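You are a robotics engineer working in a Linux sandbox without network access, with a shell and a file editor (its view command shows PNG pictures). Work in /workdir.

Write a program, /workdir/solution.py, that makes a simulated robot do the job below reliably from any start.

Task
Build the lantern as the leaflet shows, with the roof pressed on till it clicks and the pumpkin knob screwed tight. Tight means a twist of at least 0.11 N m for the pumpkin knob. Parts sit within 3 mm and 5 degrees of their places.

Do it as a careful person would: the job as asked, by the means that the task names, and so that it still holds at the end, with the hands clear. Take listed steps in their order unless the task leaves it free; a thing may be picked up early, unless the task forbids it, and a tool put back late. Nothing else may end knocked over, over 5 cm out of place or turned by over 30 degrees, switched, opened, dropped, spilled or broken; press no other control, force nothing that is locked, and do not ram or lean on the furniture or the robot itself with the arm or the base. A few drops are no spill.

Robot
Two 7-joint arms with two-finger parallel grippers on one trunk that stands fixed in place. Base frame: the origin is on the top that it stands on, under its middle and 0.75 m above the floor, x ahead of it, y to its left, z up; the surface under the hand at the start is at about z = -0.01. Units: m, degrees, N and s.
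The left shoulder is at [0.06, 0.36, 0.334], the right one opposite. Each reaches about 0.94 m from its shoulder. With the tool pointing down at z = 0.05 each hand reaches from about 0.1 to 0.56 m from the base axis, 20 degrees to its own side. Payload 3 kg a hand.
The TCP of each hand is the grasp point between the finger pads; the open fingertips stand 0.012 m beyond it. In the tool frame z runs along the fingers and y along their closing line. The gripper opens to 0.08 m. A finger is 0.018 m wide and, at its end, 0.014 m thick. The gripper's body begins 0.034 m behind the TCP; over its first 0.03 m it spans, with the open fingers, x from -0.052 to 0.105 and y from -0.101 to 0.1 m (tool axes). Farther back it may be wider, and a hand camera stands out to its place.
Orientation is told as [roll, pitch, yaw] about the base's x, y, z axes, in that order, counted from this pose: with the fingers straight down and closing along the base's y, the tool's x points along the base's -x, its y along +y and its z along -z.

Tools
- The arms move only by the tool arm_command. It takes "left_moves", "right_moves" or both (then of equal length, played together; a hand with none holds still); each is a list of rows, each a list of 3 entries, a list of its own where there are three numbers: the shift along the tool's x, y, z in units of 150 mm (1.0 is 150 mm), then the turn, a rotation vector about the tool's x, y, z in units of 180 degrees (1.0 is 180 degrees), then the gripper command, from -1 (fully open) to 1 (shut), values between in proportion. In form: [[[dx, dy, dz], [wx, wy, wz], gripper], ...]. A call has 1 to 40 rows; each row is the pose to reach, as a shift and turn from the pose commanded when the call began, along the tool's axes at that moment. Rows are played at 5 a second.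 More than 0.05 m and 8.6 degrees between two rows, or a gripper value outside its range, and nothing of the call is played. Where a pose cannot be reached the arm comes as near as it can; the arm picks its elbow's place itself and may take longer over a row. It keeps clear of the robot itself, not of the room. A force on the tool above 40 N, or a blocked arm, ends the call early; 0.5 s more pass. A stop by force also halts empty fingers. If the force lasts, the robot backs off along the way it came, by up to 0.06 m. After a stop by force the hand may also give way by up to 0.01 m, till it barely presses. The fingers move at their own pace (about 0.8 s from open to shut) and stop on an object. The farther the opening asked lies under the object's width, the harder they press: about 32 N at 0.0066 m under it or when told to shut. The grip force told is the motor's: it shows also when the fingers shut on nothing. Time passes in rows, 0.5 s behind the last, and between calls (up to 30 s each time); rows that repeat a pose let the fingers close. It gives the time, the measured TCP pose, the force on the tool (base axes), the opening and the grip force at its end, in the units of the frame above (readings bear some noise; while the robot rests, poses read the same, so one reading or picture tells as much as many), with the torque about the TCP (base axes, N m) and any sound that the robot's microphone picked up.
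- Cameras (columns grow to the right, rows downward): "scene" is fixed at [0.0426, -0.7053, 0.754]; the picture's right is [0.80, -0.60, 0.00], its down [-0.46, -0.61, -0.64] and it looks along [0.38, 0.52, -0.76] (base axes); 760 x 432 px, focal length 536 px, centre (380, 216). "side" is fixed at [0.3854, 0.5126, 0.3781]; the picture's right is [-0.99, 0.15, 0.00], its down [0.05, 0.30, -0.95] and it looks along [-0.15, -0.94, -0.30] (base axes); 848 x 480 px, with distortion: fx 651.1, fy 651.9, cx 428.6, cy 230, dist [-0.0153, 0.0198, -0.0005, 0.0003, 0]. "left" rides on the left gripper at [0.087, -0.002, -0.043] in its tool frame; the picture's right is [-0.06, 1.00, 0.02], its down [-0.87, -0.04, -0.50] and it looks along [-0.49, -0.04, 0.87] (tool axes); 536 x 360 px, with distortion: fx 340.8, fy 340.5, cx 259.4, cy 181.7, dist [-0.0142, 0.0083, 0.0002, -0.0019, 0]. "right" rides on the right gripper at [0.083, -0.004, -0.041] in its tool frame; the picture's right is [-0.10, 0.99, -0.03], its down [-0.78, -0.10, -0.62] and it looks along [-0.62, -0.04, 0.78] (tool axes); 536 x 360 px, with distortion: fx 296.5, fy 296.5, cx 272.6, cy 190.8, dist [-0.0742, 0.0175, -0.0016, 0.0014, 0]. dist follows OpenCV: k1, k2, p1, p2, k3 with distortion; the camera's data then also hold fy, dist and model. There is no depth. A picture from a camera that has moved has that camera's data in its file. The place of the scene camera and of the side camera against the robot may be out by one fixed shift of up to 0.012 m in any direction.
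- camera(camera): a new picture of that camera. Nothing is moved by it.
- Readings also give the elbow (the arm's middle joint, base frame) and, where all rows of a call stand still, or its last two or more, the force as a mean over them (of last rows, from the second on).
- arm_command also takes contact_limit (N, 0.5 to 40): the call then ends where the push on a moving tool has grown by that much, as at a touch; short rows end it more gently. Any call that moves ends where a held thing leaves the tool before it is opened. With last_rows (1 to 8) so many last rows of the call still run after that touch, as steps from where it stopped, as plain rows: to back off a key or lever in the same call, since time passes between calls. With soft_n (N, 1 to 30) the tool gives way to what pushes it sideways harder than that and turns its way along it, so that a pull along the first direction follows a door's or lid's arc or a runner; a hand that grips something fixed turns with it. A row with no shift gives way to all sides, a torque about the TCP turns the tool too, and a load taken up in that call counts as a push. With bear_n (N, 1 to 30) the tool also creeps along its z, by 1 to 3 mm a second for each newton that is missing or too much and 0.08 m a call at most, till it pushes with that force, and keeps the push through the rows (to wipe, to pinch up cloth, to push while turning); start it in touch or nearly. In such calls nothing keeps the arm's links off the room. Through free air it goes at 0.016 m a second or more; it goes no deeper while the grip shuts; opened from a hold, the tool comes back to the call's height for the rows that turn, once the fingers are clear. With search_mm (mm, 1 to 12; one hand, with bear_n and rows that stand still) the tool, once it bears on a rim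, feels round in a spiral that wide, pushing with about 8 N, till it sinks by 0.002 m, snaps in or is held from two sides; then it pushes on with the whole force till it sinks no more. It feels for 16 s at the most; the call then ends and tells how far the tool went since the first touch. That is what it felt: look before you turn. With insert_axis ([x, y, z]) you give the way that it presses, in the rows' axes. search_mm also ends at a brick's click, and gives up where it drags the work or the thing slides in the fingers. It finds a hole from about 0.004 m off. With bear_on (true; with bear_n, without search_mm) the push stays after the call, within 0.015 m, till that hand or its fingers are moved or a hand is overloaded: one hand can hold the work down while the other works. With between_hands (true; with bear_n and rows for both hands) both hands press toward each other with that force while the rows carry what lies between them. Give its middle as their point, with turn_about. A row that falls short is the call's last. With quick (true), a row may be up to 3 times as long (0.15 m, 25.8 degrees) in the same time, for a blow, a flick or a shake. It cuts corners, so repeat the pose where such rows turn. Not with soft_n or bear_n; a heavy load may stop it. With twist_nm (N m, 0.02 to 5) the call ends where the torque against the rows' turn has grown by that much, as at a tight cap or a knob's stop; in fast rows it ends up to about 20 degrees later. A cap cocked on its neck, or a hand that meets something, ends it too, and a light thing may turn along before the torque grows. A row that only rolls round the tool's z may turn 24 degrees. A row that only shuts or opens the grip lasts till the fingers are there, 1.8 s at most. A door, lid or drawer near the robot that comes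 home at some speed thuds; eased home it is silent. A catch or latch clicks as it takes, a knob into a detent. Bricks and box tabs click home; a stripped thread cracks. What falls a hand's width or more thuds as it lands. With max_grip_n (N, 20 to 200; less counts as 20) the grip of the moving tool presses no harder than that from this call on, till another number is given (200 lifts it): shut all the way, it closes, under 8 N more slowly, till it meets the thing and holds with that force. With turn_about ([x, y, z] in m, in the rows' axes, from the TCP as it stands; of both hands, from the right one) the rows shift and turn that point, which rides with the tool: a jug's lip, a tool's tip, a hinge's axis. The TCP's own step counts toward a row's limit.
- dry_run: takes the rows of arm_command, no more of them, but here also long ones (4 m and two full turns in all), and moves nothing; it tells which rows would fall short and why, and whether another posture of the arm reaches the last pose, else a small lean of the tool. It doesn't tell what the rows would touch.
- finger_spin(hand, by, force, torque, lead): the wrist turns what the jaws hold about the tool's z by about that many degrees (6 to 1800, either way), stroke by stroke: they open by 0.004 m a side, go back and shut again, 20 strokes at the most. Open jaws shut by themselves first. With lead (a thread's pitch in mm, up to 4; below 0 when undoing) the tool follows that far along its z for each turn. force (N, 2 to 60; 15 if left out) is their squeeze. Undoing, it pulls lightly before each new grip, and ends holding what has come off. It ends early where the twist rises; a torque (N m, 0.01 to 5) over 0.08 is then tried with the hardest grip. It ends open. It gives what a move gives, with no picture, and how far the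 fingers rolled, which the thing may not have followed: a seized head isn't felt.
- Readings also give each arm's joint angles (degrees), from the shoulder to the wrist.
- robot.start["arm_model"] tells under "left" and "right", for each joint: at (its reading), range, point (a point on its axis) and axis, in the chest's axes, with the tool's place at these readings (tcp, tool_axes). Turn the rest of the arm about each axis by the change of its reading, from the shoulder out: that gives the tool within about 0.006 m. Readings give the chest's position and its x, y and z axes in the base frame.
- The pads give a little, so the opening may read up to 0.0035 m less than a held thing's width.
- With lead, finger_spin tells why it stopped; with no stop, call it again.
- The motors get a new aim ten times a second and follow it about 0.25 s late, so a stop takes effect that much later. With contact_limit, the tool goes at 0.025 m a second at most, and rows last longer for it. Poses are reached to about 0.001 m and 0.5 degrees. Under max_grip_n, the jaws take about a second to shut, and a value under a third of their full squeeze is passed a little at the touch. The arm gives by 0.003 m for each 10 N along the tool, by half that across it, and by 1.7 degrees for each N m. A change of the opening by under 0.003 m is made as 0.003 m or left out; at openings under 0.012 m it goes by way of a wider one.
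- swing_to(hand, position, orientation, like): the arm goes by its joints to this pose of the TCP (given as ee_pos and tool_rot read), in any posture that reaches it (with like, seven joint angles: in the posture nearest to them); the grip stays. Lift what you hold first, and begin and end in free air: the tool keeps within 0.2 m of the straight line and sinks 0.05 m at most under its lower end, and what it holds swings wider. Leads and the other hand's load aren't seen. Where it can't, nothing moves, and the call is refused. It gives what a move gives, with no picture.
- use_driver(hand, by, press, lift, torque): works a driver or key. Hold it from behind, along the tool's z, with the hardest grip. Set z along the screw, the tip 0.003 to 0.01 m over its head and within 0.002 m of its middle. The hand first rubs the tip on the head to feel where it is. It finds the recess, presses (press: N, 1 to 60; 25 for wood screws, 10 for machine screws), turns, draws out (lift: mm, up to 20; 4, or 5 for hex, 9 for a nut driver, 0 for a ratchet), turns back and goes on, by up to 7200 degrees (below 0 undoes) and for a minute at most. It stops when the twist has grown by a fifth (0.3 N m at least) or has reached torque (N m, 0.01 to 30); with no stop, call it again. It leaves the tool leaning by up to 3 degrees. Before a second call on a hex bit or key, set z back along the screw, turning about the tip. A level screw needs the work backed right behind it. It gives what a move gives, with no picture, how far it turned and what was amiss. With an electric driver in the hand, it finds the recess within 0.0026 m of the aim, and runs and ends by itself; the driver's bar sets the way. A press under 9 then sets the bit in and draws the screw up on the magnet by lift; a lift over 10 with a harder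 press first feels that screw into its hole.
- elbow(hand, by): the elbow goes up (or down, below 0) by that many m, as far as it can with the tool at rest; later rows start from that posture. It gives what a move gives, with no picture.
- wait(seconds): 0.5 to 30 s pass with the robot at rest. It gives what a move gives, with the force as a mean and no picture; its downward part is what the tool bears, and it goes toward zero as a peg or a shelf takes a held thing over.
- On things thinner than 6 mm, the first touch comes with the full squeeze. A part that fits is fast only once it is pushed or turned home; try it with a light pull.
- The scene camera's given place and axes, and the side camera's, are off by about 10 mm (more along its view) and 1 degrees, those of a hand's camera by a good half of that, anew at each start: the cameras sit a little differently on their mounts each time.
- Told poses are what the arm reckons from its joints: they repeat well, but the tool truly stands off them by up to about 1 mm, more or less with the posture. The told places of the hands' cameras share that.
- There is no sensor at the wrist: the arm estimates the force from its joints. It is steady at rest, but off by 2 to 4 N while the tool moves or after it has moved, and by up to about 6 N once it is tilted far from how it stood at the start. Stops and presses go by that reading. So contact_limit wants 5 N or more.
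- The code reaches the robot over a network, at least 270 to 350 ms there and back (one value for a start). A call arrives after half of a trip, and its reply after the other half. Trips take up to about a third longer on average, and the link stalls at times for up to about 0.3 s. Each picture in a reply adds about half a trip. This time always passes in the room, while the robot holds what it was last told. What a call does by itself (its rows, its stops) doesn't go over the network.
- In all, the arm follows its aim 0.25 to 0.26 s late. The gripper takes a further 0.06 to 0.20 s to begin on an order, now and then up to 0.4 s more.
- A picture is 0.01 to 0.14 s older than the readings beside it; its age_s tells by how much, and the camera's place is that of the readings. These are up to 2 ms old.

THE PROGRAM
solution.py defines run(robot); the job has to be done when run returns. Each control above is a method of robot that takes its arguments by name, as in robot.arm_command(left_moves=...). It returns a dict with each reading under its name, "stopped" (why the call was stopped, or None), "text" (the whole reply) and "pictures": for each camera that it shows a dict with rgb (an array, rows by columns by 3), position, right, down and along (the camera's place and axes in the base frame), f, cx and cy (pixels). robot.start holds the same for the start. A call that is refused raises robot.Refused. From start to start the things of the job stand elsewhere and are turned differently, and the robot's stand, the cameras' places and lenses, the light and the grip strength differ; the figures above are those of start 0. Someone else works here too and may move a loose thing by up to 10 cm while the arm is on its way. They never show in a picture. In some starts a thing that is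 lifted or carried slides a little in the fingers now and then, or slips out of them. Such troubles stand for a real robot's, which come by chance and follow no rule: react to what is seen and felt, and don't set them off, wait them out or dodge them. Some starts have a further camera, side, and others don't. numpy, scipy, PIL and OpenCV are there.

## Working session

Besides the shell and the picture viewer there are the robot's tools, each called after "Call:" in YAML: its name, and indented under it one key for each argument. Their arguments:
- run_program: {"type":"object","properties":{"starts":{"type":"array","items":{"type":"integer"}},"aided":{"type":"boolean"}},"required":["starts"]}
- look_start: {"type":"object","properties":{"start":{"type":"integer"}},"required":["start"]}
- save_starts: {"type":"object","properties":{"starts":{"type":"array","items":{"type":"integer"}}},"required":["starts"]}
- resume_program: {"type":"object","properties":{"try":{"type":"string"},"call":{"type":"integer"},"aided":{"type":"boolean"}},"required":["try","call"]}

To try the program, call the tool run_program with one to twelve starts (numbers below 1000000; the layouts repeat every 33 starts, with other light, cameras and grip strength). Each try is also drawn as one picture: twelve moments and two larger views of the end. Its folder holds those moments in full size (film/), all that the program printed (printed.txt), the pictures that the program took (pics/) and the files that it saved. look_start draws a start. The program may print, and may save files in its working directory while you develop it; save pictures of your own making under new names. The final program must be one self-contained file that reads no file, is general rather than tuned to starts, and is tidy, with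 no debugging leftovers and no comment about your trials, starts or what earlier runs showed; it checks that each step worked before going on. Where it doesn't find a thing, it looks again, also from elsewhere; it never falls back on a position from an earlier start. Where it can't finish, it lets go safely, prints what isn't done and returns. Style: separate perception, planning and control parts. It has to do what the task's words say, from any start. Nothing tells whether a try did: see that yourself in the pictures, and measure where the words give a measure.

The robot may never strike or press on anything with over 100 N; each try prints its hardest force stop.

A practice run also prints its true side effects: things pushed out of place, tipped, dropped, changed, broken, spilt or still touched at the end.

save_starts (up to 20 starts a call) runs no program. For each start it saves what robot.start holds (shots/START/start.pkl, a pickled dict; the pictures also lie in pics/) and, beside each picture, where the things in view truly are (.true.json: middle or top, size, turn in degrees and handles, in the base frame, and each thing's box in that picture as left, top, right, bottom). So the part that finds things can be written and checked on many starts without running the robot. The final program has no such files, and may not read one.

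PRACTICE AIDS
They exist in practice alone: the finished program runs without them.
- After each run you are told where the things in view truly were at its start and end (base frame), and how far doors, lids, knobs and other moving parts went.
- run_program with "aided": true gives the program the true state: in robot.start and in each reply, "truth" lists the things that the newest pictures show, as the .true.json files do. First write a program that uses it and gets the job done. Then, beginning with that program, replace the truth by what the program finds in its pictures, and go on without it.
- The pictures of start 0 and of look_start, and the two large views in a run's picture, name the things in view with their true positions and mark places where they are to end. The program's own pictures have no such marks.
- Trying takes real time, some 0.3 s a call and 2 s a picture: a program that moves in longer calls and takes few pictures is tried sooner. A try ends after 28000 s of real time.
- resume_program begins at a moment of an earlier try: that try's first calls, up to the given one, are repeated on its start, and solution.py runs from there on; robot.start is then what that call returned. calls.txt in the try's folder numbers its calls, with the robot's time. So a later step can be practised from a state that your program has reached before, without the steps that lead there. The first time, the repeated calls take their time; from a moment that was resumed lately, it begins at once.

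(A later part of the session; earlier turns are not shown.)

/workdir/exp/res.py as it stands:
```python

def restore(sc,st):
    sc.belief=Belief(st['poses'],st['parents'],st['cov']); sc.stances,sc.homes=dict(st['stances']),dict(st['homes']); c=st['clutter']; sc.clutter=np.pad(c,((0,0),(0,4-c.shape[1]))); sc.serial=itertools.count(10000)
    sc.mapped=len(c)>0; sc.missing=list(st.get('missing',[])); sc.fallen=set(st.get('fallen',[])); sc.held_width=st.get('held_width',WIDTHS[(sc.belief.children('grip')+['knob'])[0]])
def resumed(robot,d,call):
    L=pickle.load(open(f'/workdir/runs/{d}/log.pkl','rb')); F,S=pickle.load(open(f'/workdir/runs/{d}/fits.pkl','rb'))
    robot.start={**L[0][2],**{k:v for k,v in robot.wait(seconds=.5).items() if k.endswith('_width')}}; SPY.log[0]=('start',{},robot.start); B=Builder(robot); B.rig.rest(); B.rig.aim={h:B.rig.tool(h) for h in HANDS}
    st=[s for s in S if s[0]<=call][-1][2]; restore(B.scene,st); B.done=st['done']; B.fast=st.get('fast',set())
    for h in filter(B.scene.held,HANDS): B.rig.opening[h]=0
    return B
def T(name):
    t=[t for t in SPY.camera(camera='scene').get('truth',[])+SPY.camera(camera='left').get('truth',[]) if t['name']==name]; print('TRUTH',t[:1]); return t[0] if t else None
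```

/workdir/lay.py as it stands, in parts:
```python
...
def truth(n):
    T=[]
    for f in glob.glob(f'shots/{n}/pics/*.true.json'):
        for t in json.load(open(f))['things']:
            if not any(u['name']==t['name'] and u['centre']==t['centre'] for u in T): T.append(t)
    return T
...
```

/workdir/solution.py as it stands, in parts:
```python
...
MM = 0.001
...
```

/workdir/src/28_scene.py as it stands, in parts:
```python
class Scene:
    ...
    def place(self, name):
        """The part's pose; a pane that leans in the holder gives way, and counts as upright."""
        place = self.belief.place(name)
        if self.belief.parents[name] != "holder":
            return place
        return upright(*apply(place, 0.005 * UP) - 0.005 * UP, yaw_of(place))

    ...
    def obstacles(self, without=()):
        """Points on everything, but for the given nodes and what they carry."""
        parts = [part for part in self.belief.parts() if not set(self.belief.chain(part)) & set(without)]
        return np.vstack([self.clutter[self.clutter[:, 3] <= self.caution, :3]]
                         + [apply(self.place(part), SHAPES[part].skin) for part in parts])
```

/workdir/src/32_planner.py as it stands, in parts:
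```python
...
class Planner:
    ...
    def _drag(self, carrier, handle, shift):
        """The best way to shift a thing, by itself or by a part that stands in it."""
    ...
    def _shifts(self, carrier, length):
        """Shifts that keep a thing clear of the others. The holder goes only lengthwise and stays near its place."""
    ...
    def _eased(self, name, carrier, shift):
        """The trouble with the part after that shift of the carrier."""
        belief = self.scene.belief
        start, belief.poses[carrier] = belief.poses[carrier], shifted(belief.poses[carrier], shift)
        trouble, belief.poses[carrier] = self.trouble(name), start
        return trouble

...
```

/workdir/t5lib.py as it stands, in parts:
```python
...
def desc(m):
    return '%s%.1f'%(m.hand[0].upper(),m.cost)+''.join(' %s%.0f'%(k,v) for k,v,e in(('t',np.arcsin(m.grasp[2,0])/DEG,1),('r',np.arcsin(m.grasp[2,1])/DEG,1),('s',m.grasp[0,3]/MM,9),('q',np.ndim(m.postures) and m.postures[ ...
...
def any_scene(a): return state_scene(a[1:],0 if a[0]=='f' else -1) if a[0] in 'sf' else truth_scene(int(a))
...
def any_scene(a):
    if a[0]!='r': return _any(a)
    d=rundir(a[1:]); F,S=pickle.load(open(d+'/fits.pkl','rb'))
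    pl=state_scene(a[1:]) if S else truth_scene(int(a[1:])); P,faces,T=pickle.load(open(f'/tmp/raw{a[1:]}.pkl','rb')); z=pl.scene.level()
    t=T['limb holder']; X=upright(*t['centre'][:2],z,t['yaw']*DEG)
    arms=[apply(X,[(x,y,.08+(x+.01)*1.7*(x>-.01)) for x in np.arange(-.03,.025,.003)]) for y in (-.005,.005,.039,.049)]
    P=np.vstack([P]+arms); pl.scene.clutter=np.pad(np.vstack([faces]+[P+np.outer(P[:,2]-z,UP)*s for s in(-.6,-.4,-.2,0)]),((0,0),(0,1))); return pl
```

```bash
cd /workdir && cat src/44_builder.py
```

```text
def rim_of(name):
    """Points round the part's foot, in its frame."""
    half = SHAPES[name].high
    return np.array([(half[0], 0, 0), (-half[0], 0, 0), (0, half[1], 0), (0, -half[1], 0)])


def nearest_alike(name, place, now):
    """Of the poses in which the part looks as it does in the place, the one nearest to its present pose."""
    spin = yaw_of(inverse(place) @ now)
    return place @ pose(rot=turn(2, spin - wrap(spin, 2 * np.pi / SYMMETRY[name]) * (SYMMETRY[name] < 24)))


class Builder:
    """The steps of the job."""

    RUN_UP = nudge(spread(6, 6, 0, 1.5, 1.5, 2))
    POISE, PROBE, PATIENCE = 0.0025, 0.004, 30
    AIMS = [nudge(spread(x, y, 0, yaw=yaw)) for x, y, yaw in
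            ((0, 0, 0), (0, 0, 0), (0, 0.5, 0), (0, -0.5, 0), (0.7, 0, 0), (-0.7, 0, 0), (0, 0, 0.8), (0, 0, -0.8))]

    def __init__(self, robot):
        self.rig, self.scene = Rig(robot), Scene()
        self.planner = Planner(self.rig.arms, self.scene)
        self.mover = Mover(self.rig, self.scene, self.planner)
        self.watcher = Watcher(self.mover)
        self.done, self.fast, self.stopovers, self.drags = [], set(), [], 0

    def holding(self, hand, width):
        return max(width - 0.005, 0.4 * width) < self.rig.width(hand) < width + 0.0025

    def check_grip(self, hand, name):
        if not self.holding(hand, self.scene.held_width):
            self.mover.note(hand)
            DEBUG("slip", name, self)
            self.scene.lose(name)
            self.rig.grip(hand, opening_for(self.scene.held_width))
            raise Setback(f"the {name} slipped out of the fingers")

    def confirm(self, hands, *names):
        """Looks at the parts. What has moved is noted for a search, and the step starts afresh."""
        scene = self.scene
        for name in self.watcher.look(hands, *names):
            if name == names[0] and scene.belief.parents[name] != "grip" and scene.excuse and name != scene.base_of(name):
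                scene.lose(name)
            scene.miss(name)
            scene.excuse = min(scene.excuse + 0.5, 1)
            raise Setback(f"the {name} was not where it had been")

    def check_way(self, hand, planned, *poses):
        if not self.rig.can_go(hand, *poses):
            self.planner.refused[hand].append(planned)
            raise Setback(f"the {hand} arm cannot go on from this posture")

    def approach(self, move):
        """Brings the fingers to the part, with two looks at it on the way in. Tells whether nothing was in the way."""
        rig, scene, hand, name = self.rig, self.scene, move.hand, move.name
        rig.grip(hand, opening_for(move.width))
        planned = scene.place(name) @ move.grasp
        if not scene.held(other(hand)):
            self.mover.travel(hand, move.postures)
        elif not self.mover.visit(hand, move.postures[:1]):
            self.planner.refused[hand].append(planned)
            raise NoWay(f"the {hand} hand finds no way to the other")
        for distance in (NEAR, 0):
            self.confirm([hand], name)
            tool = scene.place(name) @ move.grasp
            if gap(tool, planned)[0] > 0.008 or gap(tool, planned)[1] > 12 * DEG:
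                raise Setback(f"the {name} has shifted")
            if distance:
                self.check_way(hand, planned, backed(tool, distance), tool)
            if rig.go(hand, backed(tool, distance), step=0.005, contact_limit=10):
                self.planner.refused[hand].append(planned)
                return False
        return True

    def touch_down(self, hand):
        """Lowers the hand by a millimetre at a time until it bears on something. Tells whether it does."""
        rig, forces = self.rig, []
        while len(forces) < 2 * HOVER / MM:
            rig.go(hand, shifted(rig.aim[hand], -MM * UP), hold=3)
            forces.append(rig.force(hand)[2])
            if forces[-1] > forces[0] + 2.5:
                return True
        return False

    def seize(self, move):
        """Closes the fingers on a part or, for a move with no width, sets their tips on it."""
        rig, hand = self.rig, move.hand
        if self.approach(move):
            rig.grip(hand, 0)
            if self.holding(hand, move.width) if move.width else self.touch_down(hand):
                return
            rig.grip(hand, opening_for(move.width))
        rig.go(hand, backed(rig.aim[hand], 2 * NEAR))
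        self.scene.miss(move.name)
        raise Setback(f"the {hand} hand did not get hold of the {move.name}")

    def pick(self, move):
        self.seize(move)
        self.scene.take(move.hand, move.name, move.grasp, move.width)
        raised = shifted(self.rig.aim[move.hand], HOP * UP)
        self.rig.go(move.hand, raised, backed(raised, APPROACH - HOP), step=0.008)
        self.scene.caution = 1.0
        self.check_grip(move.hand, move.name)

    def hand_over(self, give, take):
        """Passes the held part into the other hand."""
        rig, scene, name = self.rig, self.scene, give.name
        self.mover.travel(give.hand, give.postures[::-1])
        self.check_grip(give.hand, name)
        scene.unsettle(name)
        self.watcher.look([give.hand], name)
        scene.unsettle(name, 0.5)
        self.seize(take)
        scene.take(take.hand, name, inverse(scene.place(name)) @ rig.aim[take.hand], take.width)
        rig.grip(give.hand, opening_for(give.width))
        rig.go(give.hand, backed(rig.aim[give.hand], APPROACH), step=0.008)

    def let_go(self, move):
        self.rig.grip(move.hand, min(move.width + 0.013, opening_for(move.width)))
        raised = shifted(self.rig.aim[move.hand], HOP * UP)
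        self.rig.go(move.hand, raised, backed(raised, RETREAT))

    def drag(self, move):
        """Slides a part over the table, together with what it stands in."""
        rig, scene, hand = self.rig, self.scene, move.hand
        carrier, shift = scene.base_of(move.name), (move.place - scene.place(move.name))[:3, 3]
        self.drags += 1
        self.seize(move)
        start = rig.tool(hand)
        rig.go(hand, shifted(rig.aim[hand], shift), step=0.003, contact_limit=22)
        scene.belief.poses[carrier] = shifted(scene.belief.poses[carrier], (rig.tool(hand) - start)[:3, 3] * (1, 1, 0))
        for part in scene.belief.children(carrier):
            scene.unsettle(part)
        self.let_go(move)
        scene.caution = 1.0
        if carrier == move.name:
            scene.lose(carrier)
        else:
            self.confirm([hand], move.name)

    def put_aside(self, move):
        """Stands the held part on the table."""
        rig, scene, hand, name = self.rig, self.scene, move.hand, move.name
        self.mover.travel(hand, move.postures)
        self.check_grip(hand, name)
        self.check_way(hand, move.place @ move.grasp, move.place @ move.grasp)
        scene.unsettle(name)
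        self.watcher.look([hand], name)
        tool = move.place @ scene.grasp(name)
        if not rig.go(hand, shifted(tool, 0.02 * UP), shifted(tool, 0.005 * UP), step=0.005, contact_limit=10):
            rig.go(hand, tool, step=0.001, contact_limit=10)
        scene.leave(name, "table", inverse(scene.belief.place("table")) @ move.place)
        self.let_go(move)

    def watch_joint(self, move):
        """Brings the other hand's camera to where it sees the part meet its seat from a second side."""
        mouth = shifted(move.place, (HANDLING[move.name].entry + self.POISE) * UP)
        tool, arm = mouth @ move.grasp, self.rig.arms[move.hand]
        own_side = unit(tool[:3, 0] * (1, 1, 0))
        poised = arm.follow(move.postures[-1:], tool[None])[0] + np.outer(STROKE if move.name == "knob" else 0, np.eye(7)[6])
        rise = {"candle": 0.5, "roof": 0.25, "knob": 0.25}.get(move.name, 0.45)
        targets = apply(mouth, rim_of(move.name) * (0.5 if move.name == "roof" else 1))

        def wish(outward):
            return 4 * ramp(abs(outward @ own_side), 0.45, 1) + 5 * ramp(abs(outward[:, 2] - rise), 0.1, 0.6)

        postures = self.planner.viewpoints(other(move.hand), self.rig.joints(other(move.hand)),
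                                           np.vstack([self.rig.joints(move.hand), move.postures, poised]), targets, 0.19, wish)
        return [move.hand] + [other(move.hand)] * self.mover.visit(other(move.hand), postures)

    def misfit(self, name, height=0.0, offset=pose()):
        """The pose at that height over the part's seat, and the way from the rim of its foot to there."""
        now = self.scene.belief.place(name)
        goal = nearest_alike(name, shifted(self.scene.seat(name) @ offset, height * UP), now)
        return goal, apply(goal, rim_of(name)) - apply(now, rim_of(name))

    def heights(self, name):
        """How high the rim of the part's foot is over its seat."""
        return -self.misfit(name)[1][:, 2]

    def seated(self, name):
        goal, off = self.misfit(name)
        return (np.hypot(*off.mean(0)[:2]) < 2.5 * MM and self.heights(name).mean() < 2.5 * MM
                and gap(goal, self.scene.belief.place(name))[1] < 4.5 * DEG)

    def review(self, hand, name, eyes, slip):
        """Measures the held part and the one that takes it afresh."""
        self.check_grip(hand, name)
        self.scene.unsettle(name, slip)
        self.scene.unsettle(SEATS[name][0], 0.2 * slip)
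        self.confirm(eyes, name, SEATS[name][0])

    def line_up(self, hand, name, eyes, offset):
        """Poises the part just over its seat. Each try runs up the same way, so that the joints' friction repeats."""
        rig, height = self.rig, HANDLING[name].entry + self.POISE
        for attempt in range(7):
            goal, off = self.misfit(name, height + 0.004 * (attempt == 0), offset)
            DEBUG("misfit", name, off)
            if attempt > 1 and np.hypot(*off.T[:2]).max() < (0.16 + 0.03 * attempt) * MM and abs(off[:, 2]).max() < MM:
                return
            tool = goal @ inverse(self.scene.belief.place(name)) @ rig.aim[hand]
            tool = blend(rig.aim[hand], tool, 1 if attempt < 2 or abs(off).max() > 1.5 * MM else 0.65)
            rig.go(hand, shifted(tool @ self.RUN_UP, 0.016 * UP), shifted(tool, 0.008 * UP), tool, step=0.005, hold=2)
            self.review(hand, name, eyes, 0.1)

    def sink(self, hand, name, height, **options):
        return self.rig.go(hand, shifted(self.rig.aim[hand], (height - self.heights(name).mean()) * UP), **options)

    def insert(self, hand, name, eyes):
        """Brings the held part into its seat, and tells whether it could. Later tries aim a little to the sides."""
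        rig, entry = self.rig, HANDLING[name].entry
        drive_home = {"roof": self.press, "knob": self.start_thread}.get(name, self.lower)
        for offset in self.AIMS:
            self.line_up(hand, name, eyes, offset)
            poised = rig.aim[hand]
            self.sink(hand, name, entry - self.PROBE, step=0.002, hold=2)
            self.review(hand, name, eyes, 0.5)
            DEBUG("depth", name, self.misfit(name, entry)[1])
            if self.heights(name).max() < entry - 1.5 * MM and drive_home(hand, name, eyes):
                return True
            rig.go(hand, shifted(poised, 0.004 * UP), step=0.004)
            self.review(hand, name, eyes, 1)
        return False

    def lower(self, hand, name, eyes):
        """Slides the part down its seat. Tells whether it got there."""
        for _ in range(4):
            before = self.heights(name).mean()
            if not self.sink(hand, name, 0.7 * MM, step=0.004, contact_limit=14):
                return True
            self.review(hand, name, eyes, 1)
            if self.heights(name).mean() > before - 0.003:
                break
        return self.heights(name).max() < 0.002

    def press(self, hand, name, eyes):
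        """Presses the roof on, harder and harder. Tells whether it clicked."""
        rig = self.rig
        rig.clicked = False
        seated = shifted(rig.aim[hand], -self.heights(name).mean() * UP)
        for depth in np.arange(0.002, 0.016, 0.002):
            if rig.go(hand, shifted(seated, -depth * UP), step=0.002, hold=2) or rig.clicked:
                break
        rig.go(hand, shifted(rig.aim[hand], rig.force(hand)[2] * rig.GIVE * UP), step=0.003)
        if rig.clicked:
            self.fast.add(name)
        return rig.clicked

    def start_thread(self, hand, name, eyes):
        """Gives the knob its first turn."""
        axis = pose(self.scene.belief.place(name)[:3, 3])
        return not self.rig.go(hand, axis @ pose(rot=turn(2, STROKE[-1])) @ inverse(axis) @ self.rig.aim[hand])

    def stroke(self, hand, name, eyes, middle):
        """Turns the knob on by one grip, in short steps near its seat. Tells whether the lantern turned along."""
        rig, scene, height = self.rig, self.scene, max(self.heights(name).mean(), 0)
        angles = STROKE if height < 2.2 * MM else STROKE[[0, -1]]
        heights = height + LEAD * (angles - angles[0]) * (4 if height > 4.8 * MM else 1)
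        tools = pose(scene.seat(name)[:3, 3] + np.outer(heights, UP), turn(2, angles)) @ middle
        rig.grip(hand, opening_for(WIDTHS[name]))
        rig.go(hand, tools[0])
        rig.grip(hand, 0)
        if not self.holding(hand, WIDTHS[name]):
            raise Setback(f"the {name} came off its stud")
        for tool, angle in zip(tools[1:], np.diff(angles)):
            rig.go(hand, tool, hold=2)
            scene.lower(name, -LEAD * angle)
            along = scene.turned_along(self.watcher.views(*eyes), angle)
            DEBUG("stroke", self.heights(name)[:1], round(along / DEG, 1), rig.twist(hand))
            if along < -3 * DEG:
                return True
        return False

    def screw(self, move, eyes):
        """Runs the knob down and on until the whole lantern turns with it, or the fingers slip round it.

        Either takes at least twice the twist that is asked for.
        """
        yaw = yaw_of(move.place @ move.grasp @ pose(rot=TOOL_DOWN))
        middle = upright(0, 0, 0, yaw) @ plain_grasp(move.name)
        for _ in range(28):
            if self.stroke(move.hand, move.name, eyes, middle):
                break
        if self.heights(move.name).mean() < 2 * MM:
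            self.fast.add(move.name)

    def fit(self, move):
        """Takes the held part to its seat and leaves it there; a knob that is on its stud is screwed on."""
        scene, hand, name = self.scene, move.hand, move.name
        (carrier, local), planned = SEATS[name], move.place @ move.grasp
        self.mover.travel(hand, move.postures)
        self.check_way(hand, planned, planned)
        eyes = self.watch_joint(move)
        if scene.held(hand):
            self.review(hand, name, eyes, 1)
            if not self.insert(hand, name, eyes):
                self.planner.refused[hand].append(planned)
                raise Setback(f"the {name} does not go into its seat")
            scene.leave(name, carrier, shifted(local, self.heights(name).mean() * (name == "knob") * UP))
        else:
            self.confirm(eyes, name)
        try:
            if name == "knob":
                self.screw(move, eyes)
        finally:
            self.let_go(move)
        self.confirm(eyes, name)
        if not self.finished(name):
            raise Setback(f"the {name} is not seated")
        self.done.append(name)

    def finished(self, name):
        DEBUG("seated", name, self.misfit(name)[1])
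        return self.seated(name) and (name in self.fast or name not in ("roof", "knob"))

    def stopover(self, hand, name):
        """The move that stands the held part on a free spot, or None."""
        scene, spots, self.stopovers = self.scene, self.stopovers + self.planner.free_spots(name), []
        moves = (self.planner.set_down(hand, name, scene.held_width, scene.grasp(name), spot, False) for spot in spots)
        return next(filter(None, moves), None)

    def deliver(self, hand, name):
        """Fits the held part or, where the grasp is not right for that, sets it down or hands it over."""
        scene, planner, move = self.scene, self.planner, None
        self.check_grip(hand, name)
        if scene.held_width == WIDTHS[name] and not self.stopovers:
            move = planner.set_down(hand, name, WIDTHS[name], scene.grasp(name), scene.seat(name), True)
        if price(move) > 8:
            if name not in PANES and (aside := self.stopover(hand, name)):
                return self.put_aside(aside)
            if name != "roof" and (meeting := planner.handover(hand, name)):
                DEBUG("plan", "handover", *meeting)
                return self.hand_over(*meeting)
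        if not move:
            raise Setback(f"the {hand} hand cannot bring the {name} to its seat")
        return self.fit(move)

    def rework(self, name):
        """Has another look at a part that has been left in its seat, and sets right what is amiss."""
        scene, planner = self.scene, self.planner
        scene.unsettle(name)
        scene.miss(name)
        self.watcher.relocate("frame")
        if self.finished(name):
            self.done.append(name)
        elif name == "knob" and (move := cheapest(
                planner.set_down(hand, name, WIDTHS[name], plain_grasp(name), scene.seat(name), True) for hand in HANDS)):
            self.fit(move)
        elif name == "roof" and name in self.fast and (move := planner.retrieve(name)):
            self.seize(move)
            self.press(move.hand, name, [move.hand])
            self.let_go(move)
        else:
            self.fetch(name)

    def fetch(self, name):
        """Picks the part up, or first makes room for that."""
        scene, planner = self.scene, self.planner
        if self.drags < 4 and (shove := planner.shove(name)):
            DEBUG("plan", "shove", shove)
            return self.drag(shove)
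        move = planner.transfer(name, scene.place(name), scene.seat(name))
        relay = planner.relay(name) if price(move) > 4 and name not in PANES else None
        self.stopovers = [relay.place] if price(relay) + 1 < price(move) else []
        move = relay if self.stopovers else move
        if not move and planner.transfer(name, None, scene.seat(name)):
            move = planner.retrieve(name)
        DEBUG("plan", name, move, relay)
        if move:
            return self.pick(move)
        if scene.caution:
            scene.caution = max(scene.caution - 0.7, 0)
        else:
            self.watcher.survey()
        raise Setback(f"neither hand has room to get the {name} to its seat")

    def advance(self, name):
        """Does the next thing that brings the part nearer to its seat."""
        scene = self.scene
        hand = next(filter(scene.held, HANDS), None)
        if not scene.mapped:
            self.watcher.survey()
        elif scene.missing:
            self.watcher.relocate(scene.missing[0])
        elif hand:
            self.deliver(hand, name)
        elif scene.belief.parents[name] == SEATS[name][0]:
            self.rework(name)
        else:
            self.fetch(name)

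    def mount(self, name):
        """Works on one part until it is in its seat. Tells whether it got there."""
        self.drags = self.scene.excuse = 0
        for _ in range(self.PATIENCE):
            DEBUG("step", name, self)
            try:
                self.advance(name)
            except Setback as setback:
                print("Setback:", setback)
            if name in self.done:
                return True
        return False

    def retire(self):
        """Sets down what is still in a hand and takes both hands clear of the work."""
        for hand in filter(self.scene.held, HANDS):
            with suppress(Setback):
                if move := self.stopover(hand, self.scene.held(hand)):
                    self.put_aside(move)
        for hand in HANDS:
            with suppress(Setback):
                self.mover.draw_back(hand)

    def build(self):
        for hand in HANDS:
            tool = self.rig.aim[hand]
            self.rig.go(hand, shifted(tool, max(0.42 - tool[2, 3], 0) * UP), step=0.03)
        all(map(self.mount, SEATS))
        self.retire()


def run(robot):
    builder = Builder(robot)
    builder.build()
    left_over = [name for name in SEATS if name not in builder.done]
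    print("Not fitted: " + ", ".join(left_over) if left_over else "The lantern is built.")
```

```bash
cd /workdir && cat > t19.py <<'EOF'
from t5lib import *
pl=any_scene('r10'); sc=pl.scene; sc.caution=0; name='candle'
print(sc.place(name)[:3,3])
for L in (.04,.06):
    S=pl._shifts(name,L); print(L,(S[:,:2]/MM).round().tolist())
    for s in S:
        t=time.time(); e=pl._eased(name,name,s); m=pl._drag(name,name,s) if e<30 else None; print((s[:2]/MM).round(),'%.1f'%e,m and desc(m),'%.0fs'%(time.time()-t),flush=True)
EOF
ls /tmp/raw*.pkl; timeout 550 python3 t19.py
```

```text
/tmp/raw0.pkl
/tmp/raw10.pkl
/tmp/raw12.pkl
/tmp/raw16.pkl
/tmp/raw20.pkl
/tmp/raw3.pkl
/tmp/raw4.pkl
/tmp/raw6.pkl
/tmp/raw8.pkl
/tmp/raw9.pkl
[ 0.1254 -0.4524 -0.007 ]
0.04 [[-28.0, -28.0], [-15.0, -37.0], [-0.0, -40.0], [15.0, -37.0], [28.0, -28.0]]
[-28. -28.] 6.8 None 4s
[-15. -37.] 20.0 None 4s
[ -0. -40.] 6.8 None 4s
[ 15. -37.] 20.0 None 4s
[ 28. -28.] 6.5 None 4s
0.06 [[-55.0, -23.0], [-42.0, -42.0], [-23.0, -55.0], [-0.0, -60.0], [23.0, -55.0], [42.0, -42.0]]
[-55. -23.] 5.7 None 4s
[-42. -42.] 5.0 None 4s
[-23. -55.] 6.2 None 4s
[ -0. -60.] 20.0 None 4s
[ 23. -55.] 20.0 None 4s
[ 42. -42.] 20.0 None 4s
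```

```bash
cd /workdir && ls shots/10 shots/10/pics; cat top.py | head -30; python3 -c "
from lay import truth
for t in truth(10): print(t['name'],t['centre'],t['size'],t['yaw'])"
```

```text
shots/10:
pics
start.pkl

shots/10/pics:
000_left.json
000_left.png
000_left.true.json
000_right.json
000_right.png
000_right.true.json
000_scene.json
000_scene.png
000_scene.true.json
000_side.json
000_side.png
000_side.true.json
from t5lib import *
def top(pl,balls=None,s=600):
    im=np.full((int(.85*s),int(1.0*s),3),255,np.uint8); px=lambda p:(int((.2-p[1])*s),int((.7-p[0])*s))
    for p in np.vstack([pl.scene.clutter[:,:3],POLE_FOOT.skin,pl.arms['right'].plate]): cv2.circle(im,px(p),1,(int(200-p[2]*600),)*3,-1)
    col={'frame':(0,0,0),'roof':(90,40,0),'candle':(120,200,220),'knob':(0,100,255),'holder':(90,150,200),'yellow pane':(0,220,220),'purple pane':(200,0,150),'green pane':(0,180,0),'orange pane':(0,60,255)}
    for k in sorted(pl.scene.belief.parts(),key=lambda k:k in PANES):
        for p in apply(pl.scene.belief.place(k),SHAPES[k].skin): cv2.circle(im,px(p),1,col[k],-1)
    cv2.circle(im,px((.06,-.36)),int(.06*s),(0,0,0))
    for b in ([] if balls is None else balls): cv2.circle(im,px(b),int(b[3]*s),(255,0,0))
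    return im
if __name__=='__main__': mont([top(any_scene(n)) for n in sys.argv[1:]],'v/a.png',3,600)
lantern frame [0.357, -0.206, 0.038] [0.116, 0.116, 0.092] -120.0
battery candle [0.125, -0.452, 0.028] [0.038, 0.038, 0.071] -62.0
orange pane [0.341, -0.033, 0.037] [0.089, 0.003, 0.077] 87.0
green pane [0.433, -0.038, 0.037] [0.089, 0.003, 0.077] -93.0
purple pane [0.392, -0.036, 0.037] [0.089, 0.003, 0.077] 87.0
yellow pane [0.295, -0.031, 0.037] [0.089, 0.003, 0.077] -93.0
lantern roof [0.347, -0.378, 0.023] [0.122, 0.122, 0.062] 101.0
pumpkin knob [0.184, -0.254, 0.007] [0.031, 0.031, 0.029] -102.0
lantern leaflet [0.584, -0.275, 0.125] [0.42, 0.193, 0.265] -88.0
pane holder [0.366, -0.034, 0.001] [0.08, 0.176, 0.018] -93.0
thumb knob [0.377, 0.14, 0.012] [0.028, 0.028, 0.039] 112.0
green spider leg [0.329, 0.166, 0.025] [0.078, 0.008, 0.062] -87.0
sweet dish [0.429, 0.213, 0.007] [0.104, 0.101, 0.029] 93.0
green spider leg [0.287, 0.164, 0.025] [0.078, 0.008, 0.062] -87.0
green spider leg [0.246, 0.162, 0.025] [0.078, 0.008, 0.062] -87.0
green leg holder [0.265, 0.192, 0.005] [0.052, 0.164, 0.025] -87.0
```

```bash
cd /workdir && cat > t20.py <<'EOF'
from t5lib import *
a=sys.argv[1]; name=sys.argv[2]
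pl=any_scene(a); sc=pl.scene; sc.caution=float(a[0]!='r')
c=sc.place(name)[:3,3]; P=sc.obstacles([name]); im=np.full((800,800,3),255,np.uint8)
f=lambda p:(int(400-(p[1]-c[1])*2000),int(400-(p[0]-c[0])*2000))
for p in P[np.argsort(P[:,2])]:
    cv2.circle(im,f(p),3,cv2.applyColorMap(np.uint8([[np.clip(p[2]/.2*255,0,255)]]),2)[0,0].tolist(),-1)
for arm in pl.arms.values():
    for b in np.vstack([arm.foot,arm.keep_out]): cv2.circle(im,f(b),int(b[3]*2000),(0,0,0),1)
cv2.circle(im,f(c),38,(0,0,255),2)
cv2.imwrite('v/a.png',im)
EOF
python3 t20.py r10 candle
```

```text
(no output)
```

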